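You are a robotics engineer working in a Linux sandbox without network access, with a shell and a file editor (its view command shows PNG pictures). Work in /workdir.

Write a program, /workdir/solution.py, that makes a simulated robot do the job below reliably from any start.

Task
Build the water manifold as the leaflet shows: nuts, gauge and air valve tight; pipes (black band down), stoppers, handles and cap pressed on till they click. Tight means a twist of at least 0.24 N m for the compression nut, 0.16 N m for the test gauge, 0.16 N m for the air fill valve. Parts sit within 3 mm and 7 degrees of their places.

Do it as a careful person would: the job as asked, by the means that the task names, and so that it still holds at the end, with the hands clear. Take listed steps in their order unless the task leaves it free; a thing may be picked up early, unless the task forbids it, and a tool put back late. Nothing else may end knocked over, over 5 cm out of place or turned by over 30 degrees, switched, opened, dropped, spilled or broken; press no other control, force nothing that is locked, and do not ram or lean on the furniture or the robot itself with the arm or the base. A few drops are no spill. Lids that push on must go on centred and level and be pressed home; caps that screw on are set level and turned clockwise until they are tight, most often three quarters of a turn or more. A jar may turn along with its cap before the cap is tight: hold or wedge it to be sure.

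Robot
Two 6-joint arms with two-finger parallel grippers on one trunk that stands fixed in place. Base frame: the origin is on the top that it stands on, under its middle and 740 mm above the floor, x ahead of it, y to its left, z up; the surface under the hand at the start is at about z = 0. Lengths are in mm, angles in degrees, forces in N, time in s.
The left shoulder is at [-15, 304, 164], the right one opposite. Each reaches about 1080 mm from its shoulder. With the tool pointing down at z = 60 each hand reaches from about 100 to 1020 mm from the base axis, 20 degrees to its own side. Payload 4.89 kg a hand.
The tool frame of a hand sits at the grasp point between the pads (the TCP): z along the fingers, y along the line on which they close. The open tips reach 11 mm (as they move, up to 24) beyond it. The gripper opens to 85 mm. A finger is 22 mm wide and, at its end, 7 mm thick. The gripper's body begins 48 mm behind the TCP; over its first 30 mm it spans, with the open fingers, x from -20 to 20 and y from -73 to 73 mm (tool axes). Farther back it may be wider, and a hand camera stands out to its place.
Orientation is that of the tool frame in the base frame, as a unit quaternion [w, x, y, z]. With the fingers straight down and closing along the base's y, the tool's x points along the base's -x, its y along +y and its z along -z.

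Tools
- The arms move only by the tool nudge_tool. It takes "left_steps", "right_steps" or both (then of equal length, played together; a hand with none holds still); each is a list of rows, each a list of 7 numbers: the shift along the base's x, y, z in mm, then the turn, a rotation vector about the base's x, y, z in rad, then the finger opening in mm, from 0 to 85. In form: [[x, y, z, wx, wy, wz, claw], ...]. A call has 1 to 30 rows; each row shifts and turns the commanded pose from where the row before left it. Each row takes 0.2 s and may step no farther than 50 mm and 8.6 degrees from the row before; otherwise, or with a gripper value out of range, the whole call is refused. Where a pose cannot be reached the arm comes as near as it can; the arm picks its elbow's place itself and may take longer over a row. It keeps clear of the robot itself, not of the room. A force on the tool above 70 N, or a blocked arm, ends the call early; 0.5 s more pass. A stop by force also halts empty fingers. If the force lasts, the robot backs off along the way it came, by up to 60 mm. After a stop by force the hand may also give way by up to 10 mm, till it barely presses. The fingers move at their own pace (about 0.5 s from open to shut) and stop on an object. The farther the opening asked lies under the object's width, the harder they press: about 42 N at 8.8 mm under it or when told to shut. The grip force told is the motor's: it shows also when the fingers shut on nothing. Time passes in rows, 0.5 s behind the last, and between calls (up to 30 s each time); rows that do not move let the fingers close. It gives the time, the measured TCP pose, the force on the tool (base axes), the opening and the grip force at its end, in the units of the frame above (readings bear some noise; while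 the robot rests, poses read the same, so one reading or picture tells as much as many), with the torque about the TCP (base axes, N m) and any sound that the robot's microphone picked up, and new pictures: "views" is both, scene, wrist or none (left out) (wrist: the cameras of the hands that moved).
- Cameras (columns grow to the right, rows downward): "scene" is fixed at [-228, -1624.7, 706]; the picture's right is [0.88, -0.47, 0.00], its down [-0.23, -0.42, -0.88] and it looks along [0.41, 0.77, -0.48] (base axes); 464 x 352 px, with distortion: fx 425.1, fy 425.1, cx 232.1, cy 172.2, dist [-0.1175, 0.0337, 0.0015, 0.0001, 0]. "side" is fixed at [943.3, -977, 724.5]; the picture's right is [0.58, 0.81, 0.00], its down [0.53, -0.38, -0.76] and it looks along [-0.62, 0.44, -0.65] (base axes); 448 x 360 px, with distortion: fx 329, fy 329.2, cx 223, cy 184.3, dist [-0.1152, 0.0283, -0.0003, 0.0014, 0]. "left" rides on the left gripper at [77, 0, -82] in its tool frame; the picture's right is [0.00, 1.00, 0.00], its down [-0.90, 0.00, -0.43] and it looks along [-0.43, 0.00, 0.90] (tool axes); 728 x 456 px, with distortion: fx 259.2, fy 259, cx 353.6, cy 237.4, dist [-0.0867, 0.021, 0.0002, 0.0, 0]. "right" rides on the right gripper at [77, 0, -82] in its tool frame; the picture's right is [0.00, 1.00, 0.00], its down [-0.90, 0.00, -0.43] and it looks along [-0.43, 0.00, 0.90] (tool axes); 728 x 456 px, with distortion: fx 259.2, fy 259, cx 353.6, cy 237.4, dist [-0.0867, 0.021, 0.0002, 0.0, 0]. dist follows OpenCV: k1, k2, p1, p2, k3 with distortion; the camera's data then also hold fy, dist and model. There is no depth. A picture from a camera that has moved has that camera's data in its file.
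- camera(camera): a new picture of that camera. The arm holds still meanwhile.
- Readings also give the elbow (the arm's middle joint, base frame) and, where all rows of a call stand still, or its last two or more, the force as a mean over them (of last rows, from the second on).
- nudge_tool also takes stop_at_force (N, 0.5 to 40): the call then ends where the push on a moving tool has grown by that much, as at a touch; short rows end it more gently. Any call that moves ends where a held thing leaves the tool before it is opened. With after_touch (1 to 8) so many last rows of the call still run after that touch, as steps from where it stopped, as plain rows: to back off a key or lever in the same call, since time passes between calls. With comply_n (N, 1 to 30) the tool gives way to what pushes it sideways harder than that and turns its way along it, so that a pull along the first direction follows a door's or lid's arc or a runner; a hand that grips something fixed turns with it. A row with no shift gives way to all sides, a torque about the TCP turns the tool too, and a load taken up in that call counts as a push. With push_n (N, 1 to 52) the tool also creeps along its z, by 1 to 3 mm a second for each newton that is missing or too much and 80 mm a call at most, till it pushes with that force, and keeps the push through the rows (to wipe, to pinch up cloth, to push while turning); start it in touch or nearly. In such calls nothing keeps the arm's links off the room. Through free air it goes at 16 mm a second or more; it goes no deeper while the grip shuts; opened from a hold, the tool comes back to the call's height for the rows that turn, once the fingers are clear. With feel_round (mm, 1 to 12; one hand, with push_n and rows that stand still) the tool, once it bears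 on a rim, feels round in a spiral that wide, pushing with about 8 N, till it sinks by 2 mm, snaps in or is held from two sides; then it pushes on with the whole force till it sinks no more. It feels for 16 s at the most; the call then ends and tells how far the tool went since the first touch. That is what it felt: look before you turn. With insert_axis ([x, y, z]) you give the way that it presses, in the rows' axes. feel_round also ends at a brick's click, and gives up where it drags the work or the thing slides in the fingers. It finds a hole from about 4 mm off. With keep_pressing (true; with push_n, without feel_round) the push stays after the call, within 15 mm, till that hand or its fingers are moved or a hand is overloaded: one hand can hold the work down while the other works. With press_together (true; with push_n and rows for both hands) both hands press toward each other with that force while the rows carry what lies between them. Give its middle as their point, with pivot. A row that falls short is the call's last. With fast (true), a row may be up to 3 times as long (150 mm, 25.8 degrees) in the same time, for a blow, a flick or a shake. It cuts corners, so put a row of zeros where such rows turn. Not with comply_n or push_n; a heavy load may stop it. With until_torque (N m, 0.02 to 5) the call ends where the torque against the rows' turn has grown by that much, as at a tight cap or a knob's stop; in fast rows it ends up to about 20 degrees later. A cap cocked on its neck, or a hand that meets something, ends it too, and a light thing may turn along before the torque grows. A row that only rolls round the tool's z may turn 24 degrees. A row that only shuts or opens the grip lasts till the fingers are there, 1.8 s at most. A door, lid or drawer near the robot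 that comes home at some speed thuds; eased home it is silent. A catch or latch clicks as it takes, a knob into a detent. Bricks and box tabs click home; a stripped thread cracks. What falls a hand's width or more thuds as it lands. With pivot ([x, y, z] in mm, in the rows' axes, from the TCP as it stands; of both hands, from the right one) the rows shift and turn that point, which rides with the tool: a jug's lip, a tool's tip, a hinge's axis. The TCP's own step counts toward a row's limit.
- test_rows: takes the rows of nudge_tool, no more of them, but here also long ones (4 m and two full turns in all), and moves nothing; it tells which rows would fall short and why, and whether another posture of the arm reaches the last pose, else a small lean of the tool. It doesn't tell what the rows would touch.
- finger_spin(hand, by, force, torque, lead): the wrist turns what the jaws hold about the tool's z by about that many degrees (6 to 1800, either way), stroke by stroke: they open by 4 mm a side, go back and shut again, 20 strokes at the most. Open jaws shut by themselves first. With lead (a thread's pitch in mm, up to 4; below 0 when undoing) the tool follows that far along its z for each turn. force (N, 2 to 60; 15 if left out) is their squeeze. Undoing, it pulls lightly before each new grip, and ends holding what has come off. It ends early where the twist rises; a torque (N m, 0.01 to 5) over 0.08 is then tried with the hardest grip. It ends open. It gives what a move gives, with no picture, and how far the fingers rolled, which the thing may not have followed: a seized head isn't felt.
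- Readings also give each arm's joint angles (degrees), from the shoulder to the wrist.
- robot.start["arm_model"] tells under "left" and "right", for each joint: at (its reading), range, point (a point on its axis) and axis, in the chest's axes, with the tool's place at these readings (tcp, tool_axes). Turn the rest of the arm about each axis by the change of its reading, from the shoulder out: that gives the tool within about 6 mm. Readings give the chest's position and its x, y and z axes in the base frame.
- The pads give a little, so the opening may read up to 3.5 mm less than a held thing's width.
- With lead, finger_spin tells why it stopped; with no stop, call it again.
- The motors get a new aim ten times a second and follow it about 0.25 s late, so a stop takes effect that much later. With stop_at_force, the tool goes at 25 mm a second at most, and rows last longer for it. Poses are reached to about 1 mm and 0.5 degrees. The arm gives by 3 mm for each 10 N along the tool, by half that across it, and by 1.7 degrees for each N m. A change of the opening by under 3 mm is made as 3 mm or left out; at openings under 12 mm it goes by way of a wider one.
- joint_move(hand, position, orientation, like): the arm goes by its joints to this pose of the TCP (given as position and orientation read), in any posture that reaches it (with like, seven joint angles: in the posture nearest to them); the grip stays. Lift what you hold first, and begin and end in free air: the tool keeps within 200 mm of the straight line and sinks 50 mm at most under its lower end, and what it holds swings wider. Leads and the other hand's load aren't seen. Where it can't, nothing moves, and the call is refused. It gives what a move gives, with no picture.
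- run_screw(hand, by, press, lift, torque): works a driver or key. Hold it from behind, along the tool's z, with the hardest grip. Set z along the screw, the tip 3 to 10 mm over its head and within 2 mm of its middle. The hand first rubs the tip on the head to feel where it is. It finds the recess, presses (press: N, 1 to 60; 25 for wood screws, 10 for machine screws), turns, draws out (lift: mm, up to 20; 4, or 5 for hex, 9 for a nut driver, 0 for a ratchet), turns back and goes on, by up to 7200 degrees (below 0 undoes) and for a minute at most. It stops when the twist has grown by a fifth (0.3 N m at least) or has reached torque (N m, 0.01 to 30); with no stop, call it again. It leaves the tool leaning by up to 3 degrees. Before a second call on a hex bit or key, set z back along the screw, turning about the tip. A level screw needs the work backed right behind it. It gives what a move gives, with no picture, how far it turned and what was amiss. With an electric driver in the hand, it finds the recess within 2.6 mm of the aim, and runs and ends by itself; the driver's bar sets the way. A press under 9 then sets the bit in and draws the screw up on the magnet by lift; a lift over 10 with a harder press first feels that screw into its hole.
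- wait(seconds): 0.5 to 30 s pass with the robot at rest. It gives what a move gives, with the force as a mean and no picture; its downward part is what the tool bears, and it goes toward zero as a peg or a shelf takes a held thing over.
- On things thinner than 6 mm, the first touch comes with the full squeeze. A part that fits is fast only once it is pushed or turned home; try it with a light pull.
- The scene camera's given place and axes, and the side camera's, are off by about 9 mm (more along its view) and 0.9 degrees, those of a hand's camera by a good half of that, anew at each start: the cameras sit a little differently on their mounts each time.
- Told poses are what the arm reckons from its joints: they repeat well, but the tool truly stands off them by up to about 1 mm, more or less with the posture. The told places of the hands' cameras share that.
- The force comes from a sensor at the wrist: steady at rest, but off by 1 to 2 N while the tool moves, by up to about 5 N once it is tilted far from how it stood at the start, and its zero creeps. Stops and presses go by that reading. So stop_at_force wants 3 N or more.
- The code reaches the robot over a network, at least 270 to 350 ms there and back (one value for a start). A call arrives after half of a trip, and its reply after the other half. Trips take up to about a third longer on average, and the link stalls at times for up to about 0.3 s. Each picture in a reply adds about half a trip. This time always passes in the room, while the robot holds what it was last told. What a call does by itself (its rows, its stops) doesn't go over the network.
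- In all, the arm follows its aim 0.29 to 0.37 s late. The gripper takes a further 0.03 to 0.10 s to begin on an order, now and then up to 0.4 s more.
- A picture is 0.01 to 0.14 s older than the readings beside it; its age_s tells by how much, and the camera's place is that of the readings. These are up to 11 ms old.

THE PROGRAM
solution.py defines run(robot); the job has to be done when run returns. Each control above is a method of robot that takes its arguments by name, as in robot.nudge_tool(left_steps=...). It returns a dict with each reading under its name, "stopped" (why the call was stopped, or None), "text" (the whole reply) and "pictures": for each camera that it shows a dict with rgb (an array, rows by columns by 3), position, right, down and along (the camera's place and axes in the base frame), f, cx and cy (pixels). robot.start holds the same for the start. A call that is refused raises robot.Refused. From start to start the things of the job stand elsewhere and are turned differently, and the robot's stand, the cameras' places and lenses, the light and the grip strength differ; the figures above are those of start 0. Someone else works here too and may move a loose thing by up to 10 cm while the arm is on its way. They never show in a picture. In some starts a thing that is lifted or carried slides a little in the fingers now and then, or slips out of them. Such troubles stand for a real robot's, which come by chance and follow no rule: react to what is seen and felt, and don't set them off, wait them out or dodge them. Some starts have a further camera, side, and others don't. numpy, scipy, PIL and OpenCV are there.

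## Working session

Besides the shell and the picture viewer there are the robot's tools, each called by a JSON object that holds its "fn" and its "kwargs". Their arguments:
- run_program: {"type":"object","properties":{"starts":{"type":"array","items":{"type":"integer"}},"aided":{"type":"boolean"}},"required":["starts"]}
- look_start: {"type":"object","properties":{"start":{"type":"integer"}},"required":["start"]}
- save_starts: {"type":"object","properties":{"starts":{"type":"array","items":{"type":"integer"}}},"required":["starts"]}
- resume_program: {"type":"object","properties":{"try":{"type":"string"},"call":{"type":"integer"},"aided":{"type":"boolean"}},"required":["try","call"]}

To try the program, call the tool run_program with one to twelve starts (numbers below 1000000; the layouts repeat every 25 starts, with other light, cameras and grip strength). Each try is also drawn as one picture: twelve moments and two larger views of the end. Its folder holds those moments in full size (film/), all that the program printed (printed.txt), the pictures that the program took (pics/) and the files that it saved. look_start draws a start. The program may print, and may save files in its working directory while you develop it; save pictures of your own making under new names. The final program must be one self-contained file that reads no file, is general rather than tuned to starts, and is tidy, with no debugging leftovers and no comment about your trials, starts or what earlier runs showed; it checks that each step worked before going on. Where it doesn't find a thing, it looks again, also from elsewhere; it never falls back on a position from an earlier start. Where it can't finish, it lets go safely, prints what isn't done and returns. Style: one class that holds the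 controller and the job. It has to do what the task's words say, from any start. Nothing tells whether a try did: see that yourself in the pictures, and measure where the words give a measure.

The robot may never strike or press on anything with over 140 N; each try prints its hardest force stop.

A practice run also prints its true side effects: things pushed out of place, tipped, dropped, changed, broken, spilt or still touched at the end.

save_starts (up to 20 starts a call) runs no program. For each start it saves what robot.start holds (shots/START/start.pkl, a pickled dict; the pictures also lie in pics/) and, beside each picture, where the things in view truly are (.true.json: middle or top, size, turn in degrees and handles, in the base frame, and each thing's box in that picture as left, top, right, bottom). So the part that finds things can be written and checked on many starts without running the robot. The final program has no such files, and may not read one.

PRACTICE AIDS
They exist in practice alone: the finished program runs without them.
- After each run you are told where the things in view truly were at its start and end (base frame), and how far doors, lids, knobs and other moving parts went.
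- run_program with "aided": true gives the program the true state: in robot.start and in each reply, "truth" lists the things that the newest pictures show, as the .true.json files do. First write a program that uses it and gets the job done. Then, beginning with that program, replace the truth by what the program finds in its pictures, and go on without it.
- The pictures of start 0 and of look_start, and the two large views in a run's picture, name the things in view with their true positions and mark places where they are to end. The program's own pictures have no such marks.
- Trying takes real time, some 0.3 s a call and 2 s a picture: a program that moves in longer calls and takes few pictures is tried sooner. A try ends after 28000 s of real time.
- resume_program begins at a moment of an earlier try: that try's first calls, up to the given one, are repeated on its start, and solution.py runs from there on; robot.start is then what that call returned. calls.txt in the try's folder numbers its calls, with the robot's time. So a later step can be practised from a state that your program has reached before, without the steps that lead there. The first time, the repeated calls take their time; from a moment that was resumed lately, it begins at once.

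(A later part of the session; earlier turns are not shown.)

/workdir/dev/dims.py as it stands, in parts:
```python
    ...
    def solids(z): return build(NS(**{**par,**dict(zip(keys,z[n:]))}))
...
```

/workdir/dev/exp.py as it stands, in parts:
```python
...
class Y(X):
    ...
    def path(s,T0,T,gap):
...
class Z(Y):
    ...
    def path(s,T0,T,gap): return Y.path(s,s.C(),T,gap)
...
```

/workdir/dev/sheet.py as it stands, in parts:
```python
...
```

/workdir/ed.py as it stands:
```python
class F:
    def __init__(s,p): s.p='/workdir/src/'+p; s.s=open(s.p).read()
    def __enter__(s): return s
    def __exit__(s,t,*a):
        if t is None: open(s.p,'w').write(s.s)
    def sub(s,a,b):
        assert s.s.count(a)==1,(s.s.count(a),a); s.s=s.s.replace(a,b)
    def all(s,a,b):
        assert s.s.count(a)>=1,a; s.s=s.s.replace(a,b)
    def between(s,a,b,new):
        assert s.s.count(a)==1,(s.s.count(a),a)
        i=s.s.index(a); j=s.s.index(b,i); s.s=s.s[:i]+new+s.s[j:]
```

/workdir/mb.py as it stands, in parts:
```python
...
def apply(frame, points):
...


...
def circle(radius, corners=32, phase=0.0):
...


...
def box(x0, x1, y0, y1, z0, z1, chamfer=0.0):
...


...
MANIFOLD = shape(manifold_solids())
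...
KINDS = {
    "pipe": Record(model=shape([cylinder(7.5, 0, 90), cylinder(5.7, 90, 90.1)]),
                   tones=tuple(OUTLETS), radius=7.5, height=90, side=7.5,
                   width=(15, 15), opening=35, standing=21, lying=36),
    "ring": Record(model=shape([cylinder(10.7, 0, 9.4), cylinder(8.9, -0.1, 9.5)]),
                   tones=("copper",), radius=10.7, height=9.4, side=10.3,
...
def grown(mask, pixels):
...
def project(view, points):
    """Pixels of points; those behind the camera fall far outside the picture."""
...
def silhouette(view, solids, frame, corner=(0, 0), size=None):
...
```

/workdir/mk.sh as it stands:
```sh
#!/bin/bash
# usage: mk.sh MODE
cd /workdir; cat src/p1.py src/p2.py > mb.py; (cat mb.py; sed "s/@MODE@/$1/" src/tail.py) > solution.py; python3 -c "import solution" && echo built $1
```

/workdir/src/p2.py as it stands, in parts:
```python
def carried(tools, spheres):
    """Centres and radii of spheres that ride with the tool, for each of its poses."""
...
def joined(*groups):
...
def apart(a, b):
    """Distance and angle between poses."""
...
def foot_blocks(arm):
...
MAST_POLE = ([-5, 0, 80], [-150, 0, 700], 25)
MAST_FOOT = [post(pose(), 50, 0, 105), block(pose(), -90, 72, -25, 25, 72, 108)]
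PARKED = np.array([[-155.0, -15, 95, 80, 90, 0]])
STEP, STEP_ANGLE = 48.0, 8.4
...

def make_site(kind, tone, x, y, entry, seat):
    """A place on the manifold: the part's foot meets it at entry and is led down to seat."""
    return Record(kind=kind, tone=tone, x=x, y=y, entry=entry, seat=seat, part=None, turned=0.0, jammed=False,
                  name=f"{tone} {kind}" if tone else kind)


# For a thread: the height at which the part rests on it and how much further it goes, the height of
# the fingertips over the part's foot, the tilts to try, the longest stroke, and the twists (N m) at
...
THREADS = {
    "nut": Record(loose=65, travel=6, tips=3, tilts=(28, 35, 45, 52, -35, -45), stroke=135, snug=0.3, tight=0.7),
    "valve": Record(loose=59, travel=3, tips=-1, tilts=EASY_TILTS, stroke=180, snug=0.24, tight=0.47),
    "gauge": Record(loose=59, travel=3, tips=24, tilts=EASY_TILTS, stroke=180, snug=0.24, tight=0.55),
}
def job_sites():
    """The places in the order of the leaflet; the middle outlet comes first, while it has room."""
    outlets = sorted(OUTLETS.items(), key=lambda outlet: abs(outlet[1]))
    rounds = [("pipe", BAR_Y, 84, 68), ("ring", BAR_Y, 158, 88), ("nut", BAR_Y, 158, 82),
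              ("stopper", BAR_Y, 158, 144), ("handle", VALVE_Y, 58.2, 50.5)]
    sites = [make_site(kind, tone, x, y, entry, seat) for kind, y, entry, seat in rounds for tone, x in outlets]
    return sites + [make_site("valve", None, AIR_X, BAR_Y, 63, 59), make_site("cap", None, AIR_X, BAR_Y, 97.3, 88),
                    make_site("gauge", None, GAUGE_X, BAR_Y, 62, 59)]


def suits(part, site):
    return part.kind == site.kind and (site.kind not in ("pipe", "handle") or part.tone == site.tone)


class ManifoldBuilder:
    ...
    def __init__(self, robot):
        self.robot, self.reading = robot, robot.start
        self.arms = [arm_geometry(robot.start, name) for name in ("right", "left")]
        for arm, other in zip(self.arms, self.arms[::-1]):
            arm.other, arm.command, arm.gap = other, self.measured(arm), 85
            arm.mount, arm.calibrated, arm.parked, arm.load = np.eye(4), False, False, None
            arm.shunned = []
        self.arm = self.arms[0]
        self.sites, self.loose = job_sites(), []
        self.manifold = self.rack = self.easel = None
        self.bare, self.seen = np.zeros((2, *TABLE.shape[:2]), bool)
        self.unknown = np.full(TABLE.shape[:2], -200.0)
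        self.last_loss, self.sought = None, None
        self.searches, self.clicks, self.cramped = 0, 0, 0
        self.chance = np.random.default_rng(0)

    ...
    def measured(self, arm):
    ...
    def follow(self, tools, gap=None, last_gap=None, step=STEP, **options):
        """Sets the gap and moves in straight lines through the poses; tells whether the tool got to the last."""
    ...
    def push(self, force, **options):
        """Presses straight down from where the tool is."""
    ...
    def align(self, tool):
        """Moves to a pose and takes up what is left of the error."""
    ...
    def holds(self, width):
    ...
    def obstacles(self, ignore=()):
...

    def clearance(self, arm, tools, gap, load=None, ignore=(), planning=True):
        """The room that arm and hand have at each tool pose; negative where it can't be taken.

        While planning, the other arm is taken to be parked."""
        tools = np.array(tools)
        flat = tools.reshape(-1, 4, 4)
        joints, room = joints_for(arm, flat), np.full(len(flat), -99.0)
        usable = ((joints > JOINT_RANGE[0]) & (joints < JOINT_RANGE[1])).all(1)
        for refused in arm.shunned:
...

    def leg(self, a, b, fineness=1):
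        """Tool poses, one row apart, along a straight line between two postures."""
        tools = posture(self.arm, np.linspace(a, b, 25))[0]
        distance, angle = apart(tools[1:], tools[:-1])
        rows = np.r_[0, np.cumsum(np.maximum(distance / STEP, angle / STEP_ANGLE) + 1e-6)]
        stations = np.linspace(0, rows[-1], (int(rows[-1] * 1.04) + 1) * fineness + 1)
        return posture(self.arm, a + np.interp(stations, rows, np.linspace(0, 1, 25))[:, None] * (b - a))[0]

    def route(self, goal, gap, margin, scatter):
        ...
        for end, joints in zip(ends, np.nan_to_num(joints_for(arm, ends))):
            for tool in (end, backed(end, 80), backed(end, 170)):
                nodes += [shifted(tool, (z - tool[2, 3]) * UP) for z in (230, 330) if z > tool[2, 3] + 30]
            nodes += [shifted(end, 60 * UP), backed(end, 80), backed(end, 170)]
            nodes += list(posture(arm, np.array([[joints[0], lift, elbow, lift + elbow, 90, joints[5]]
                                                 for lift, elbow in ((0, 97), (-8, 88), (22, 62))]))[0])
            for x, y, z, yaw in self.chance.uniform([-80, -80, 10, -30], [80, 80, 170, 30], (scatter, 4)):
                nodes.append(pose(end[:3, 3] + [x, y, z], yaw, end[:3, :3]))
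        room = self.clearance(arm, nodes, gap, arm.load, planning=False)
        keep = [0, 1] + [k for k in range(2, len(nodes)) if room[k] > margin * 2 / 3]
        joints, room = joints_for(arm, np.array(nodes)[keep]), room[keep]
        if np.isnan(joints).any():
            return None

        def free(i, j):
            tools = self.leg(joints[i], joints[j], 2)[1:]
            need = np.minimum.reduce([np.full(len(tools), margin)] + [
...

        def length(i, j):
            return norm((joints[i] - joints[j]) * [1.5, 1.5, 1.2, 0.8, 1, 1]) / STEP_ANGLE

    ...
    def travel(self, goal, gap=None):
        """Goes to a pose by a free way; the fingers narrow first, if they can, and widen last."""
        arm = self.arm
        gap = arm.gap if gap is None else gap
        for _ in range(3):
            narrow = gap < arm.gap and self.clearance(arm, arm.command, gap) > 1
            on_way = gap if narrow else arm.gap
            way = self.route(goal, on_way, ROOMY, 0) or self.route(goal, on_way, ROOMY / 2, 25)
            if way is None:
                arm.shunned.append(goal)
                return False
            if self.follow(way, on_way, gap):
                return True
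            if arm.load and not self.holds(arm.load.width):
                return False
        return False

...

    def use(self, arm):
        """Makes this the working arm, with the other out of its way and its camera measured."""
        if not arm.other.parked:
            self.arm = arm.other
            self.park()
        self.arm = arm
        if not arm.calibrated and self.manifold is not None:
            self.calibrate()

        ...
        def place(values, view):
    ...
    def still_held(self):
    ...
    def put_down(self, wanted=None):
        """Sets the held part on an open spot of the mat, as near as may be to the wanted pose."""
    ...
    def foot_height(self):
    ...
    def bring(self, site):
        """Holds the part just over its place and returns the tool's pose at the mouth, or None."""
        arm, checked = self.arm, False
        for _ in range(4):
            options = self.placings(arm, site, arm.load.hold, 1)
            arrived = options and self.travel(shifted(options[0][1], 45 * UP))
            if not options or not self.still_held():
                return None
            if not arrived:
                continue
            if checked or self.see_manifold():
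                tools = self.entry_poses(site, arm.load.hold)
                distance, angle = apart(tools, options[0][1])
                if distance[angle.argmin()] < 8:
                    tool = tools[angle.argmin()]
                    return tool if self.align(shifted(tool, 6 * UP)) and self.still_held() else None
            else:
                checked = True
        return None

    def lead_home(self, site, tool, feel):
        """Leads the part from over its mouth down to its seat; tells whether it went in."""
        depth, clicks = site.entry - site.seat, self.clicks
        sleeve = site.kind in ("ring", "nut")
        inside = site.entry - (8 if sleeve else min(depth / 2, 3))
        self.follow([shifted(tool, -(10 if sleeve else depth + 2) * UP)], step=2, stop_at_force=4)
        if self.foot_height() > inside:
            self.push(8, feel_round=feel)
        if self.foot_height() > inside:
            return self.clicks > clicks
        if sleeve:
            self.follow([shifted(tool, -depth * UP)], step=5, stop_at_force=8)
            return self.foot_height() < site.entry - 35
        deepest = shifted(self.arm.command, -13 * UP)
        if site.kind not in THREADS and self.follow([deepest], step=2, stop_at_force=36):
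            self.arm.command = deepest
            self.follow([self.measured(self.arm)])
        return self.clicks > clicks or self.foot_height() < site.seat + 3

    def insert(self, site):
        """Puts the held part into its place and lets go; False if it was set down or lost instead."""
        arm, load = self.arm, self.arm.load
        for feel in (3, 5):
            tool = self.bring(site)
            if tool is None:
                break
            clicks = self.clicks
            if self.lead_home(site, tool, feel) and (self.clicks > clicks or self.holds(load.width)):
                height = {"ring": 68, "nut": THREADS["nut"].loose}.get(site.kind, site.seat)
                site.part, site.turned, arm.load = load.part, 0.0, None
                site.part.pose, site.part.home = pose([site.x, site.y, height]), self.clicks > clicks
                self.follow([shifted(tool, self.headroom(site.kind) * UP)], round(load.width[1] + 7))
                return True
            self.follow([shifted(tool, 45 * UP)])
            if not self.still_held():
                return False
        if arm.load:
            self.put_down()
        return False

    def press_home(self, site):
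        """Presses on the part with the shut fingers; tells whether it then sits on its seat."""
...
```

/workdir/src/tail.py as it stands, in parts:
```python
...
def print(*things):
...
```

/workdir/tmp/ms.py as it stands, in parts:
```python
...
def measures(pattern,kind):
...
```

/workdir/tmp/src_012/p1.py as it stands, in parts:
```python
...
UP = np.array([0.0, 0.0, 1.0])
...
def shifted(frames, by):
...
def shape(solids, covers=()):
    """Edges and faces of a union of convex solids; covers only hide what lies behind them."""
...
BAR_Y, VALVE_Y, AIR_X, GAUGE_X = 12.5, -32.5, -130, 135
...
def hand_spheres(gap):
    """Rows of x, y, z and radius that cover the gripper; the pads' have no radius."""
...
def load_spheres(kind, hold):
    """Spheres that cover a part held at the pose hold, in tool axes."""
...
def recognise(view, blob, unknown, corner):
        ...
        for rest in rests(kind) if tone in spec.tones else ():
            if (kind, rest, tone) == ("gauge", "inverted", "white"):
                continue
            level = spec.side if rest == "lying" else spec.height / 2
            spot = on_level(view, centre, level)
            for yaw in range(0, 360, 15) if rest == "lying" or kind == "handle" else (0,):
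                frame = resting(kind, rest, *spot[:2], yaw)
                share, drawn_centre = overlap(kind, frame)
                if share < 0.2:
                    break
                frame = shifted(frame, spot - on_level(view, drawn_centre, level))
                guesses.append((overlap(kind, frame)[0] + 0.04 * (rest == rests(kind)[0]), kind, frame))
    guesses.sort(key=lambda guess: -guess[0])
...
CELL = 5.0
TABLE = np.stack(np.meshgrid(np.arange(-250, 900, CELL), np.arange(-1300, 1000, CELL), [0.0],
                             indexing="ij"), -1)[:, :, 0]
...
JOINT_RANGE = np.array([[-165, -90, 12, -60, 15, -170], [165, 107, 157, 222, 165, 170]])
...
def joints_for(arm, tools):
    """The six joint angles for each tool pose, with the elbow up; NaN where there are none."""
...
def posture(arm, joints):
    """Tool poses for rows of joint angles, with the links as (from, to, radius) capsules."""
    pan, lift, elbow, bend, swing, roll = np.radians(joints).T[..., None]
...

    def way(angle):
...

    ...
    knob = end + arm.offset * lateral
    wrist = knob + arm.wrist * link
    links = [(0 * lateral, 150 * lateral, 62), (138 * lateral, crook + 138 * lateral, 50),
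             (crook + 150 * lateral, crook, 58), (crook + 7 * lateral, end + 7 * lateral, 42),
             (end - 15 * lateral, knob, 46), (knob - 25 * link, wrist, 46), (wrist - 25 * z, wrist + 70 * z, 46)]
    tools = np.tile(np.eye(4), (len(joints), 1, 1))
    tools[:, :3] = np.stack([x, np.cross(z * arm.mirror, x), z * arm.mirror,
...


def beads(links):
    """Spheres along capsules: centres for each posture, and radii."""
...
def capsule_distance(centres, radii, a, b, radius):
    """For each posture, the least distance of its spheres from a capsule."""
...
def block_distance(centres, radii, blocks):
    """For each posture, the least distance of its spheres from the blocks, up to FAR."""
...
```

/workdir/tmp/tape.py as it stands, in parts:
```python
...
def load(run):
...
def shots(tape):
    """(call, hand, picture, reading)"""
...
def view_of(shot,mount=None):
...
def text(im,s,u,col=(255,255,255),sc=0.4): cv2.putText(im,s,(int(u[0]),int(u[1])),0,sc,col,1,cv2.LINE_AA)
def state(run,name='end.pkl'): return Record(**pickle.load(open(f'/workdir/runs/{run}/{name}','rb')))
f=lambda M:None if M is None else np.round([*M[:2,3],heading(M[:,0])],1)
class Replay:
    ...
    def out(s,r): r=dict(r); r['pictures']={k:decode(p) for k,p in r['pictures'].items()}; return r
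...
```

```bash
cd /workdir; cp -r src tmp/src_013; cat > tmp/e2.py <<'E'
import sys; sys.path.insert(0,'/workdir')
from ed import F
with F('p1.py') as f:
    f.sub("""             (end - 15 * lateral, knob, 46), (knob - 25 * link, wrist, 46), (wrist - 25 * z, wrist + 70 * z, 46)]
""","""             (end - 15 * lateral, knob, 46), (knob - 25 * link, wrist, 46), (wrist - 25 * z, wrist + 70 * z, 46),
             (125 * lateral, 138 * lateral, 66), (rim - 35 * outward, rim + 35 * outward, 22)]
""")
    f.sub("""    wrist = knob + arm.wrist * link
    links""","""    wrist = knob + arm.wrist * link
    rim = 180 * lateral - 50 * UP
    links""")
    f.sub('''    """Tool poses for rows of joint angles, with the links as (from, to, radius) capsules."""''',
          '''    """Tool poses for rows of joint angles, and (from, to, radius) capsules.

    These cover the links from the shoulder to the hand and, the last two, the shoulder's housing."""''')
    f.sub("if share < 0.2:","if share < 0.08:")
with F('p2.py') as f:
    f.between("    def clearance(self, arm, tools","    def leg(self",'''    def reachable(self, arm, tools):
        """Which tool poses are within the joints' ranges and away from those that could not be reached."""
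        joints = joints_for(arm, tools)
        usable = ((joints > JOINT_RANGE[0]) & (joints < JOINT_RANGE[1])).all(-1)
        for refused in arm.shunned:
            distance, angle = apart(tools, refused)
            usable &= (distance > 20) | (angle > 12)
        return usable

    def rooms(self, arm, tools, gap, load=None, ignore=(), planning=True):
        """For each tool pose, the room toward known things, the robot itself and unknown things.

        While planning, the other arm is taken to be parked."""
        spheres = hand_spheres(gap)
        if load:
            spheres = np.vstack([spheres, load_spheres(load.part.kind, load.hold)])
        outline = np.vstack([hand_spheres(85)[:4], hand_spheres(85)[4::3]])
        others = posture(arm.other, PARKED[:1] if planning else joints_for(arm.other, arm.other.command[None]))[1]
        others = others[:7] + [(arm.other.base * [1, 1, 0], arm.other.base, 72)]
        blocks, rooms = self.obstacles(ignore) + MAST_FOOT, []
        for chunk in np.array_split(tools, len(tools) // 60 + 1):
            links = posture(arm, joints_for(arm, chunk))[1]
            wrist = beads(links[4:7])
            centres, radii = joined(carried(chunk, spheres), wrist, beads(links[3:4]))
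            far_end = joined(carried(chunk, outline), wrist)
            whole = joined(far_end, beads(links[1:4]))
            cells = np.clip((centres[..., :2] - TABLE[0, 0, :2]) / CELL + 0.5, 0, np.array(TABLE.shape[:2]) - 1)
            outside, height = self.unknown[cells[..., 0].astype(int), cells[..., 1].astype(int)], centres[..., 2]
            known = np.min([block_distance(centres, radii, blocks), 8 * block_distance(*beads(links[7:]), blocks),
                            (height + 12 * (radii == 0) - radii).min(1)], 0)
            body = np.min([block_distance(*far_end, foot_blocks(arm)) - 11,
                           capsule_distance(*far_end, *links[0]) - 20,
                           capsule_distance(*far_end, *links[1]) - 32,
                           capsule_distance(*whole, *MAST_POLE) - 12,
                           *[capsule_distance(*whole, *link) - 35 for link in others]], 0)
            unseen = np.max([outside, (height - 100 + 1.75 * outside) / 2, height - 280], 0) - radii
            rooms.append(np.c_[known, 2 * body + 24 * self.cramped, unseen.min(1) + 6 * self.cramped])
        return np.concatenate(rooms)

    def clearance(self, arm, tools, gap, load=None, ignore=(), planning=True):
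        """The least room at each tool pose; negative where it can't be taken."""
        tools = np.array(tools)
        usable = self.reachable(arm, tools)
        room = np.full(usable.shape, -99.0)
        if usable.any():
            room[usable] = self.rooms(arm, tools[usable], gap, load, ignore, planning).min(1)
        return room

''')
    f.between("        room = self.clearance(arm, nodes, gap, arm.load, planning=False)","        def length(i, j):",'''        if np.isnan(joints_for(arm, ends)).any():
            return None
        roomy = self.clearance(arm, nodes[2:], gap, arm.load, planning=False) > margin * 2 / 3
        nodes = np.array(nodes)[np.r_[True, True, roomy]]
        joints, rooms = joints_for(arm, nodes), self.rooms(arm, nodes, gap, arm.load, planning=False)
        if rooms[1, 0] < -3 or not self.reachable(arm, goal):
            return None

        def free(i, j):
            """A leg may be as narrow as its ends, but only near them."""
            tools = self.leg(joints[i], joints[j], 2)[1:]
            need = np.min([rooms[k] - 1.5 + 0.1 * apart(tools, nodes[k])[0][:, None] for k in (i, j)], 0)
            return ((self.reachable(arm, tools) | (apart(tools, arm.command)[0] < 45)).all()
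                    and (self.rooms(arm, tools, gap, arm.load, planning=False) >= need.clip(None, margin)).all())

''')
    f.between("            if self.follow(way, on_way, gap):\n","    def use(self, arm):",'''            start = arm.command
            if self.follow(way, on_way, gap):
                return True
            if arm.load and not self.holds(arm.load.width):
                return False
            if self.reading["stopped"]:
                self.back_out([start, *way])
        return False

    def back_out(self, way):
        """Goes back a little along a way on which the arm has met something, and shuns that place."""
        met = np.argmin(sum(apart(np.array(way), self.arm.command)))
        self.follow(way[max(met - 2, 0):max(met, 1)][::-1])
        self.arm.shunned += way[max(met, 1):met + 2]
        self.knocks += 1
        if self.knocks > 4:
            raise RuntimeError("the arm keeps meeting something that it doesn't see")

    def park(self):
        arm = self.arm
        arm.parked = arm.parked or any(self.travel(goal) for goal in posture(arm, PARKED)[0])
        if not arm.parked:
            raise RuntimeError(f"the {arm.name} arm finds no way to a resting place")

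''')
    f.sub("PARKED = np.array([[-155.0, -15, 95, 80, 90, 0]])","PARKED = np.array([[pan, -15, 95, 80, 90, 0] for pan in (-155.0, -110.0, -60.0)])")
    f.sub("self.searches, self.clicks, self.cramped = 0, 0, 0","self.searches, self.clicks, self.knocks, self.cramped = 0, 0, 0, 0")
    f.sub("""                self.put_down()
            self.park()
""","""                self.put_down()
            if not self.travel(shifted(self.arm.command, 150 * UP)):
                self.park()
""")
    # insertion
    f.between("def make_site(","# For a thread:",'''def make_site(kind, tone, x, y, entry, seat, *narrows):
    """A place on the manifold: the part's foot meets it at entry and is led down to seat.

    narrows are the depths under entry at which the part is past an edge that it may catch on."""
    return Record(kind=kind, tone=tone, x=x, y=y, entry=entry, seat=seat, narrows=narrows,
                  name=f"{tone} {kind}" if tone else kind, part=None, turned=0.0, jammed=False)


''')
    f.between('    rounds = [("pipe", BAR_Y, 84, 68)','def suits(','''    rounds = [("pipe", BAR_Y, 84, 68, 5), ("ring", BAR_Y, 158, 88, 8), ("nut", BAR_Y, 158, 82, 8, 22),
              ("stopper", BAR_Y, 158, 144, 7), ("handle", VALVE_Y, 58.2, 50.5, 3.5)]
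    sites = [make_site(kind, tone, x, *place) for kind, *place in rounds for tone, x in outlets]
    return sites + [make_site("valve", None, AIR_X, BAR_Y, 63, 59, 1.6),
                    make_site("cap", None, AIR_X, BAR_Y, 96.3, 85.5, 5),
                    make_site("gauge", None, GAUGE_X, BAR_Y, 62, 59, 1)]


''')
    f.sub("self.align(shifted(tool, 6 * UP)) and self.still_held()","self.align(shifted(tool, 10 * UP)) and self.still_held()")
    f.between("    def lead_home(","    def insert(self",'''    def sink(self, height, step, force):
        """Lowers the held part's foot to a height, till it meets this force; tells whether it got there."""
        drop = (self.arm.command @ self.arm.load.hold)[2, 3] - height
        return drop < 0 or self.follow([shifted(self.arm.command, -drop * UP)], step=step, stop_at_force=force)

    def lead_home(self, site, feel):
        """Leads the part from over its mouth down to its seat; tells whether it went in."""
        clicks, sleeve = self.clicks, site.kind in ("ring", "nut")
        for depth in site.narrows:
            self.sink(site.entry - depth - 3 if sleeve else site.seat - 2, 2, 4)
            if self.foot_height() > site.entry - depth:
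                self.push(8, feel_round=feel)
            if self.foot_height() > site.entry - depth:
                return self.clicks > clicks
        if sleeve:
            self.sink(site.seat, 5, 8)
            return self.foot_height() < site.entry - 35
        if site.kind not in THREADS and self.sink(self.foot_height() - 13, 2, 36):
            self.follow([self.measured(self.arm)])
        return self.clicks > clicks or self.foot_height() < site.seat + 3

    def caught(self, tool):
        """Draws the part gently up from its place; if it holds on there, it is eased back."""
        start = self.arm.command
        self.follow([shifted(start, 1.5 * UP)])
        if self.follow([shifted(tool, 14 * UP)], step=4, stop_at_force=6) or not self.holds(self.arm.load.width):
            return False
        self.follow([start], step=3, stop_at_force=12)
        return True

''')
    f.sub("""            if self.lead_home(site, tool, feel) and (self.clicks > clicks or self.holds(load.width)):
""","""            inside = self.lead_home(site, feel) or self.caught(tool)
            if self.clicks > clicks or (inside and self.holds(load.width)):
""")
E
python3 tmp/e2.py; grep -n "deepest" src/p2.py; grep -n "posture(" src/p2.py tmp/terms.py
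```

```text
src/p2.py:231:        others = posture(arm.other, PARKED[:1] if planning else joints_for(arm.other, arm.other.command[None]))[1]
src/p2.py:235:            links = posture(arm, joints_for(arm, chunk))[1]
src/p2.py:264:        tools = posture(self.arm, np.linspace(a, b, 25))[0]
src/p2.py:268:        return posture(self.arm, a + np.interp(stations, rows, np.linspace(0, 1, 25))[:, None] * (b - a))[0]
src/p2.py:278:            nodes += list(posture(arm, np.array([[joints[0], lift, elbow, lift + elbow, 90, joints[5]]
src/p2.py:347:        arm.parked = arm.parked or any(self.travel(goal) for goal in posture(arm, PARKED)[0])
src/p2.py:385:            hidden = min(capsule_distance(sight, 0, *link)[0] for link in posture(arm, joints[k:k + 1])[1][:2]) < 20
tmp/terms.py:5:    links=posture(arm,j)[1]; sp=hand_spheres(gap); outline=np.vstack([hand_spheres(85)[:4], hand_spheres(85)[4::3]])
tmp/terms.py:7:    others=posture(arm.other,PARKED)[1]+[(arm.other.base*[1,1,0],arm.other.base,72)]
```

```bash
cd /workdir; python3 - <<'E'
from ed import F
with F('p2.py') as f:
    f.sub("""        if site.kind not in THREADS and self.sink(self.foot_height() - 13, 2, 36):
            self.follow""","""        deepest = shifted(self.arm.command, -13 * UP)
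        if site.kind not in THREADS and self.follow([deepest], step=2, stop_at_force=36):
            self.arm.command = deepest
            self.follow""")
E
./mk.sh full; cd tmp; export OMP_NUM_THREADS=1; cat > pr.py <<'E'
from ms import *
def profile(v,F,kind,radii):
    H=KINDS[kind].height; eye=apply(inv(F),v.eye[:3,3]); z=H if eye[2]>H/2 else 0
    c=abs(eye[2]-z)/norm(eye-[0,0,z]); out=[]
    for r in radii:
        px=project(v,apply(F,np.c_[circle(r,48),np.full(48,z)]))
        out.append(cv2.remap(v.image,px[None].astype(np.float32),None,cv2.INTER_LINEAR)[0].mean(1))
    return z,c,np.array(out)
rows=[]
for kind,radii in (('nut',np.arange(5,17,1.)),('cap',np.arange(0.5,8,1.))):
    for pat in ('013','012'):
      for run,call,v,F,rest,sc in measures(pat,kind):
        z,c,P=profile(v,F,kind,radii)
        g=np.median(abs(np.diff(P,axis=0)),1)
        d=norm(F[:3,3]-v.eye[:3,3])
        print(kind,run[-3:],call,rest[:3],sc,f'd{d:.0f} cos{c:.2f} z{z:.0f}',' '.join(f'{x*100:3.0f}' for x in (np.median(P,1)-np.median(P[-3]))),'|',' '.join(f'{x*100:2.0f}' for x in g))
E
python3 pr.py
```

```text
built full
nut 228 133 sta 1.4 d199 cos0.89 z22 -160 -160 -156 -127 -46  -1   6   3   1   0   0  -8 |  2  3 39 76 47  6  2  1  1  1  8
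nut 228 153 sta 1.31 d200 cos0.90 z22 -91 -89 -84 -62 -26  -3  -2  -2  -1   0   1   5 |  2  3 22 40 19  3  1  1  1  1  4
nut 228 164 sta 1.34 d199 cos0.89 z22 -72 -71 -66 -45 -17  -0   0  -0  -0   0   1   4 |  1  4 20 28 21  4  1  1  1  1  5
nut 228 177 sta 1.4 d198 cos0.90 z22 -153 -145 -142 -112 -41  -3   2   1   0   0   1  -7 |  2  4 33 69 40  5  1  1  1  0  8
nut 229 153 sta 1.33 d192 cos0.99 z22 -132 -137 -131 -89 -30   6   0  -1  -1   0   2  -3 |  2  5 40 60 36  5  1  1  1  1  6
nut 229 162 sta 1.39 d187 cos0.91 z22 -144 -144 -144 -121 -49  -3   1   0   0   0   1  -6 |  1  5 25 69 46  5  1  1  1  1  7
nut 230 143 sta 1.26 d174 cos0.91 z22 -59 -63 -62 -48 -19  -2   0   0   1   0   1  -0 |  2  2 14 30 15  2  1  1  1  1  3
nut 230 153 sta 1.33 d174 cos0.92 z22 -102 -103 -98 -84 -35  -2   1   0   0   0   1  -3 |  1  2 18 47 31  4  1  1  1  1  5
nut 230 168 sta 1.39 d181 cos0.99 z22 -77 -81 -86 -73 -35  -2   1   1   0   0   1  -2 |  4  4 21 42 32  4  1  0  0  1  4
nut 230 191 sta 1.33 d176 cos0.91 z22 -65 -65 -60 -35  -8   6  -3  -0   0   0   1   1 |  2  2 21 28 19  4  1  1  1  1  8
nut 230 216 sta 1.31 d176 cos0.90 z22 -67 -67 -56 -32  -6  12  -0  -1  -0   0   1   6 |  2  4 24 28 23  6  1  1  1  2  8
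nut 230 231 lyi 1.19 d162 cos0.10 z0 -20 -16 -12 -12 -10  -6  -3  -2  -1   0   1   2 |  5  4  3  3  3  2  2  1  1  1  1
nut 230 242 lyi 1.19 d163 cos0.10 z0 -20 -18 -18 -14  -9  -5  -2  -2  -1   0   0   1 |  3  2  3  5  4  3  2  2  1  1  1
nut 230 252 lyi 1.26 d155 cos0.84 z0  -7 -10 -15 -24 -30 -32 -28 -20  -2   0   2   5 |  3  4  3  2  2  2 10 14 12  2  5
nut 230 262 lyi 1.21 d163 cos0.31 z22 -31 -29 -32 -35 -38 -37 -29 -18  -8   0   6  13 |  4  4  5  4  5  4  7 12 13  8  7
nut 230 273 lyi 1.21 d176 cos0.93 z22 -28 -33 -18 -11 -16 -22 -12  16   5   0  -0   8 |  6  2  3  3  2 10 18 17 13  2  9
nut 231 271 sta 1.31 d190 cos0.91 z22 -171 -172 -162 -119 -46  -8  -2  -1   0   0  -1 -12 |  2  8 42 69 38  7  1  1  1  1 11
nut 231 284 sta 1.28 d192 cos0.97 z22 -104 -101 -88 -60 -27  -7  -3  -1  -1   0  -0  -2 |  4  6 24 31 20  4  1  1  1  1  4
nut 231 305 sta 1.24 d194 cos1.00 z22 -74 -77 -81 -78 -35  -0   6   3   2   0  -1 -11 |  3  6  9 43 36  8  2  1  1  1 11
nut 232 127 sta 1.4 d191 cos0.92 z22 -119 -119 -116 -98 -43  -3   3   2   1   0   2  -5 |  3  4 24 57 41  6  1  1  1  1  6
nut 232 137 sta 1.27 d190 cos0.92 z22 -71 -73 -71 -56 -20   0   2   0   0   0   0  -2 |  2  3 18 34 17  2  1  1  1  1  3
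nut 232 149 sta 1.29 d191 cos0.92 z22 -84 -85 -82 -60 -23  -0   1   0  -0   0   1   2 |  2  3 25 41 21  3  1  1  1  1  3
nut 232 162 sta 1.29 d193 cos0.97 z22 -101 -99 -95 -74 -29  -1   1   1  -0   0   0   1 |  2  4 31 49 25  3  1  0  1  1  2
nut 233 142 sta 1.3 d185 cos0.89 z22 -116 -111 -102 -70 -27  -4   2   1   1   0   1   0 |  3  9 32 45 24  5  1  1  1  1  2
nut 233 152 sta 1.23 d185 cos0.89 z22 -79 -76 -63 -38 -13  -3  -1  -1  -0   0   1   7 |  3  6 29 28 16  3  1  1  1  1  5
nut 233 160 sta 1.32 d184 cos0.89 z22 -174 -173 -171 -128 -47  -4   1   1   0   0  -1  -9 |  1  3 43 80 43  5  1  0  1  1  8
nut 233 172 sta 1.22 d185 cos0.89 z22 -74 -75 -88 -89 -90 -89 -80 -57 -23   0   5  -2 |  2  2  1  1  1 10 24 34 24  5  6
nut 233 323 sta 1.32 d190 cos0.99 z22 -122 -129 -125 -83 -34  -6  -1  -1  -0   0   1  -3 |  1  4 39 49 30  6  1  1  1  1  5
nut 233 347 sta 1.26 d185 cos0.89 z22 -145 -138 -130 -91 -28  -3   3   2   1   0  -0  -6 |  3 10 47 55 33  6  1  1  1  1  5
nut 235 154 sta 1.42 d194 cos0.90 z22 -176 -172 -171 -154 -70  -7   2   1   0   0  -0 -10 |  3  2 23 84 58  6  1  1  1  1  8
nut 235 178 sta 1.32 d194 cos0.91 z22 -149 -146 -141 -96 -31   6   3   1   1   0   1  -0 |  3  6 39 70 45  5  2  1  1  2  3
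nut 235 203 sta 1.33 d194 cos0.91 z22 -140 -135 -130 -97 -27   5   2   2   1   0   0  -1 |  3  4 35 73 42  5  2  2  2  2  3
nut 235 215 sta 1.38 d194 cos0.91 z22 -166 -168 -162 -121 -47  -5  -2  -2  -1   0   2  -7 |  2  5 35 81 52  6  1  1  1  1  5
nut 235 229 sta 1.37 d198 cos0.96 z22 -110 -104 -99 -81 -34  -4   0   1   1   0   1   2 |  3  3 22 54 32  4  1  1  1  1  3
nut 236 128 sta 1.37 d191 cos0.90 z22 -163 -161 -158 -126 -49   4   6   4   3   0   0  -7 |  4  4 23 80 56  5  2  1  1  1  8
nut 236 134 sta 1.37 d191 cos0.90 z22 -160 -157 -157 -131 -54   3   8   4   2   0   1  -8 |  2  3 25 78 57  5  2  2  1  1  8
nut 236 141 sta 1.37 d192 cos0.89 z22 -163 -163 -160 -129 -54   4   6   4   2   0  -0 -10 |  2  3 29 78 52  5  2  1  1  1  9
nut 236 148 sta 1.37 d192 cos0.89 z22 -168 -163 -159 -132 -56   3   5   3   1   0   1  -7 |  2  4 25 77 55  5  2  1  1  1  9
nut 236 155 sta 1.37 d192 cos0.89 z22 -165 -160 -157 -128 -57   2   6   4   2   0  -0 -10 |  4  4 23 70 55  4  2  1  1  1 11
nut 236 163 sta 1.3 d195 cos0.99 z22 -108 -109 -106 -70 -23  -0  -1  -1  -1   0   1   3 |  2  3 33 54 20  2  1  2  2  1  2
nut 236 174 sta 1.24 d191 cos0.90 z22 -62 -64 -64 -64 -67 -71 -64 -53 -25   0   2  -3 |  3  2  3  3  3  5 15 26 26  3  6
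nut 236 187 sta 1.39 d195 cos0.99 z22 -117 -122 -129 -97 -47  -4   0  -1   0   0   0  -2 |  3  4 16 47 40  4  1  1  1  2  3
nut 238 153 sta 1.41 d190 cos0.90 z22 -159 -156 -153 -119 -53  -0   3   1   0   0   1  -4 |  3  5 23 73 50  4  2  1  1  1  6
nut 238 163 sta 1.39 d189 cos0.90 z22 -146 -143 -136 -110 -46   2   6   3   1   0   0  -7 |  4  5 21 64 47  4  2  1  1  1  7
nut 238 176 sta 1.39 d193 cos0.96 z22 -93 -100 -100 -86 -41   0  -1  -0   0   0   1  -4 |  3  3 12 38 32  4  1  1  1  1  4
nut 238 220 sta 1.34 d194 cos0.99 z22 -102 -104 -101 -73 -23  -5  -2  -2  -2   0   3   9 |  2  2 27 49 25  3  1  2  1  1  4
nut 238 231 sta 1.34 d190 cos0.90 z22 -155 -153 -148 -128 -59  -6   2   1   0   0   1 -12 |  2  3 17 69 55  6  2  1  1  1 11
nut 239 142 sta 1.29 d193 cos0.90 z22 -87 -85 -66 -42 -11   3  -0  -0  -0   0   1   8 |  2  5 25 33 17  4  1  1  1  1  5
nut 239 151 sta 1.3 d197 cos0.96 z22 -114 -108 -101 -70 -29  -2   0  -1  -1   0   0  -3 |  3  5 24 45 25  4  1  1  1  1  4
nut 240 150 sta 1.4 d197 cos0.90 z22 -70 -69 -70 -66 -26   2   2   1   1   0  -0   2 |  2  3  9 49 25  2  1  1  1  1  3
nut 240 194 sta 1.39 d200 cos0.96 z22 -124 -122 -122 -91 -37  -0  -3  -3  -2   0   0  -5 |  2  2 24 62 25  2  1  1  1  1  4
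nut 242 148 sta 1.39 d187 cos0.90 z22 -79 -84 -91 -81 -40  -0  -1  -0   0   0   0   2 |  1  2  7 42 36  2  1  1  1  1  2
nut 242 261 sta 1.42 d187 cos0.90 z22 -138 -138 -139 -136 -65  -2   2   1  -0   0   2  -4 |  2  3  5 66 59  4  1  1  1  2  5
nut 242 275 sta 1.33 d191 cos0.99 z22 -109 -112 -113 -77 -34   1   3   2   1   0   2  -1 |  2  2 25 50 43  3  1  1  1  1  2
nut 212 110 sta 1.41 d185 cos0.90 z22 -107 -114 -115 -96 -49  -4  -0  -1   1   0   2  -1 |  4  3 14 52 44  3  1  1  1  1  4
nut 212 316 sta 1.38 d189 cos0.96 z22 -104 -112 -116 -108 -52  -5   1  -1  -1   0   1  -3 |  6  6  8 57 49  3  1  1  1  1  3
nut 212 382 sta 1.34 d191 cos0.99 z22 -128 -134 -132 -99 -42   0   2   1   0   0   2  -2 |  3  3 17 67 42  3  1  1  1  1  4
nut 214 111 sta 1.31 d191 cos0.90 z22 -57 -58 -56 -46 -19  -0   0  -0  -0   0   0   0 |  3  4 10 28 21  3  2  1  2  1  4
nut 214 315 sta 1.41 d191 cos0.90 z22 -140 -139 -140 -121 -54  -2   3   0  -0   0   1  -5 |  3  5 21 72 54  6  1  1  1  1  8
nut 217 131 sta 1.35 d194 cos0.90 z22 -78 -82 -84 -66 -29  -4   0   0   0   0   2  -2 |  2  3 16 37 26  5  1  1  1  1  4
nut 217 328 sta 1.38 d194 cos0.91 z22 -134 -135 -133 -111 -45  -6   1  -0  -0   0   2  -9 |  2  4 23 65 43  7  1  1  1  0  9
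nut 217 476 sta 1.35 d198 cos1.00 z22 -99 -107 -115 -88 -35  -3   2   2   1   0  -0 -10 |  4  3 18 43 33  6  1  1  1  1  6
nut 219 131 sta 1.37 d182 cos0.89 z22 -72 -72 -70 -56 -15   2  -1  -1   0   0   1  -0 |  2  2 10 42 25  2  1  1  1  1  2
nut 219 334 sta 1.41 d184 cos0.95 z22 -129 -122 -122 -104 -40   8   7   5   3   0  -1  -3 |  7  2 14 71 59  2  2  1  2  1  3
nut 219 402 sta 1.35 d187 cos0.99 z22 -103 -102 -100 -71 -11   6   4   2   1   0  -0   0 |  1  2 22 52 20  2  1  2  2  1  2
nut 220 118 sta 1.32 d181 cos0.91 z22 -86 -83 -78 -57  -6   1  -1  -2  -1   0  -0   5 |  4  3 27 47 22  3  1  1  1  1  4
nut 220 328 sta 1.39 d182 cos0.90 z22 -124 -125 -126 -120 -52  -4   1   0   0   0   1  -5 |  2  3  6 61 51  4  1  1  1  1  8
nut 220 431 sta 1.37 d186 cos1.00 z22 -106 -111 -118 -96 -41   1   5   3   1   0  -0  -5 |  2  2 13 52 43  3  2  2  1  1  4
nut 223 109 sta 1.34 d192 cos0.90 z22 -59 -63 -57 -36 -12   4  -1  -1  -0   0   1   2 |  1  2  8 29 16  2  0  0  1  1  4
nut 223 306 sta 1.4 d193 cos0.90 z22 -107 -112 -111 -90 -46  -3   2   1   0   0   1  -6 |  1  4  8 49 43  5  1  1  1  1  5
nut 223 373 sta 1.35 d193 cos0.90 z22 -72 -73 -72 -55 -25   0   1  -0  -0   0   1   1 |  1  3 12 37 25  3  1  1  0  1  2
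nut 227 111 sta 1.28 d184 cos0.90 z22 -61 -63 -62 -44 -13   1  -0  -0  -2   0  -0   0 |  3  2 11 38 18  2  1  1  1  1  3
nut 227 401 sta 1.41 d184 cos0.90 z22 -140 -139 -139 -135 -61  -1   1  -0  -0   0   1  -5 |  2  2 12 74 62  5  1  1  1  1  7
nut 227 467 sta 1.32 d188 cos0.99 z22 -128 -128 -127 -93 -31  -1  -2  -1  -1   0   1   0 |  2  2 30 64 29  3  1  1  1  1  2
cap 228 438 sta 1.34 d198 cos0.90 z14   1   0   0   1   1   0  -4 -13 |  1  1  1  1  2  4  8
cap 229 601 lyi 1.33 d184 cos0.39 z0 -47 -50 -44 -25  -8   0  -5 -16 |  4  6 17 17  7  6  8
cap 231 515 sta 1.18 d187 cos0.91 z14  -1  -1  -2  -2  -1   0  -1 -11 |  0  1  1  1  2  2 11
cap 232 386 sta 1.3 d190 cos0.92 z14  -2  -2  -2  -2  -1   0  -4 -17 |  0  0  1  1  2  4 13
cap 235 513 sta 1.3 d193 cos0.91 z14  -4  -3  -1  -2  -2   0  -2 -13 |  2  2  1  1  2  6 10
cap 238 473 sta 1.39 d185 cos0.68 z14   0   0   1   1   0   0  -4 -17 |  1  1  1  1  2  4 12
cap 239 321 sta 1.23 d192 cos0.91 z14  -2  -2  -1  -1  -0   0  -3 -15 |  1  1  1  1  1  3 13
cap 239 331 lyi 1.07 d187 cos0.34 z14  -7  -7  -6  -4  -2   0   1   1 |  2  2  2  2  3  3  4
cap 239 333 lyi 1.07 d190 cos0.85 z14  -3  -2  -1  -1  -0   0   4  14 |  1  1  1  2  3  5  7
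cap 240 969 sta 1.3 d196 cos0.90 z14  -3  -2  -2  -0  -1   0  -4 -15 |  2  1  1  2  2  5 12
cap 240 979 sta 1.32 d197 cos0.90 z14  -1  -2  -2  -1  -1   0  -2 -13 |  1  1  1  1  3  6 11
cap 242 437 sta 1.23 d178 cos0.77 z14  -3  -2  -3  -3  -2   0  -0  -8 |  1  1  1  1  2  2  8
cap 242 447 lyi 1.03 d176 cos0.12 z14  12  11  10   6   3   0  -3  -6 |  1  2  3  3  3  4  3
cap 242 450 sta 1.1 d177 cos0.91 z14  12  10   7   4   2   0   2  -3 |  2  4  4  3  3  3  3
cap 242 461 lyi 1.17 d178 cos0.39 z14 -14 -12 -10 -11  -7   0   6   4 |  3  2  3  5  4  4  4
cap 242 471 lyi 1.12 d168 cos0.36 z0 -30 -26 -25 -19  -9   0   5  -3 |  5  5  7  9  6  5  5
cap 242 482 lyi 1.07 d176 cos0.04 z0  -3  -2  -0   0   0   0  -1  -2 |  1  1  1  0  0  1  1
cap 242 484 sta 0.98 d177 cos0.91 z14   5   3   4   2   1   0  -4 -12 |  1  2  2  3  3  5  9
cap 242 495 lyi 1.02 d176 cos0.10 z14   8   8   7   6   4   0  -2  -4 |  2  2  2  3  3  2  2
cap 242 498 lyi 1.15 d172 cos0.37 z14  -5  -3  -3  -2  -1   0   2  -1 |  2  1  2  2  2  1  1
cap 242 508 lyi 1.25 d178 cos0.86 z14  -1  -1  -0  -2  -1   0   4  15 |  2  1  1  1  3  5  5
cap 212 700 sta 1.39 d189 cos0.96 z14   3   2   2   2   2   0 -10 -23 |  1  1  1  1  2 12 15
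cap 219 699 sta 1.37 d179 cos0.77 z14  -4  -5  -4  -3  -2   0   3  -5 |  0  0  1  1  3  4 13
cap 220 731 sta 1.32 d177 cos0.79 z14   2   2   1   1   1   0  -9 -26 |  0  0  0  1  3  8 19
cap 223 666 sta 1.34 d186 cos0.91 z14   6   6   6   5   4   0  -8 -21 |  1  0  0  1  2  8 16
cap 227 770 sta 1.37 d182 cos0.91 z14   1   0   0   0   1   0  -8 -16 |  1  1  1  1  2  7 13
```

```bash
cd /workdir/tmp; export OMP_NUM_THREADS=1; cat > wd.py <<'E'
from tape import *
ims=[]
for run,k0,name in (('236',456,None),('240',531,None),('235',336,None),('229',89,None),('239',33,None),('231',435,None)):
    run='013_start'+run; T=load(run); S=state(run)
    best=None
    for s in shots(T):
        if not k0<=s[0]<k0+40: continue
        arm=[a for a in S.arms if a.name==s[1]][0]
        c=(S.rack if run[-3:] in('236','235') else S.manifold)[:3,3]
        p=s[2]; d=norm(np.array(p['position'])-c); 
        d+=600*norm((c-p['position'])/d-p['along'])
        if best is None or d<best[0]: best=(d,s,arm)
    v=view_of(best[1],best[2].mount); im=v.bgr[:330].copy(); text(im,f'{run} #{best[1][0]}',(3,12)); ims.append(im)
    top=silhouette(v,[box(-165,165,-55,55,18.2,18.3)],S.manifold)&~grown(silhouette(v,MANIFOLD.solids[1:],S.manifold),2)&~v.fingers
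    bar=silhouette(v,[box(-140,140,0,25,51,51.1)],S.manifold)&~v.fingers
    rk=silhouette(v,[box(-70,70,-15,35,8,8.1)],S.rack)&~v.fingers
    for n,m in (('board',top),('bar',bar),('rack',rk)):
        if m.sum()>50: print(run,n,np.percentile(v.tone[m][:,:2],[10,50,90],axis=0).round(2).T.tolist(),np.percentile(v.image[m][:,1],[10,50,90]).round(2),np.median(v.image[v.mat][:,1]).round(2))
cv2.imwrite('a.png',np.vstack([np.hstack(ims[i:i+2]) for i in (0,2,4)]))
E
python3 wd.py
```

```text
013_start236 board [[0.17, 0.34, 0.37], [-0.11, -0.08, 0.18]] [4.49 4.95 5.26] 4.91
013_start236 bar [[0.29, 0.38, 0.45], [-0.7, -0.51, -0.34]] [4.4  4.83 5.35] 4.91
013_start236 rack [[0.43, 0.45, 0.47], [-0.23, -0.2, -0.17]] [4.74 4.94 5.02] 4.91
013_start240 board [[0.19, 0.33, 0.36], [-0.11, -0.09, 0.15]] [4.54 5.1  5.29] 5.04
013_start240 bar [[0.08, 0.38, 0.49], [-0.61, -0.44, 0.2]] [4.42 5.03 5.55] 5.04
013_start240 rack [[0.41, 0.43, 0.47], [-0.25, -0.2, -0.16]] [4.89 5.09 5.17] 5.04
013_start235 board [[0.31, 0.33, 0.35], [-0.12, -0.09, -0.07]] [4.77 5.07 5.21] 5.04
013_start235 bar [[0.21, 0.4, 0.45], [-0.68, -0.51, 0.11]] [4.46 4.64 4.97] 5.04
013_start235 rack [[0.41, 0.43, 0.46], [-0.23, -0.2, -0.15]] [4.7  4.99 5.09] 5.04
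013_start229 board [[0.15, 0.32, 0.34], [-0.1, -0.07, 0.31]] [4.52 4.9  5.1 ] 4.86
013_start229 bar [[0.2, 0.39, 0.42], [-0.58, -0.5, 0.11]] [4.43 4.71 4.89] 4.86
013_start229 rack [[0.41, 0.43, 0.48], [-0.25, -0.22, -0.19]] [4.66 4.96 5.04] 4.86
013_start239 board [[0.25, 0.33, 0.34], [-0.1, -0.06, 0.07]] [4.55 4.76 5.11] 4.94
013_start239 bar [[0.2, 0.4, 0.43], [-0.61, -0.52, 0.15]] [4.39 4.72 4.96] 4.94
013_start239 rack [[1.12, 1.15, 1.19], [-0.08, -0.05, 0.02]] [3.61 3.68 3.77] 4.94
013_start231 board [[0.18, 0.34, 0.36], [-0.11, -0.09, 0.16]] [4.45 4.83 5.1 ] 4.78
013_start231 bar [[0.21, 0.4, 0.45], [-0.68, -0.45, -0.03]] [4.11 4.4  4.79] 4.78
013_start231 rack [[0.39, 0.41, 0.47], [-0.23, -0.16, -0.11]] [4.43 4.88 4.98] 4.78
```

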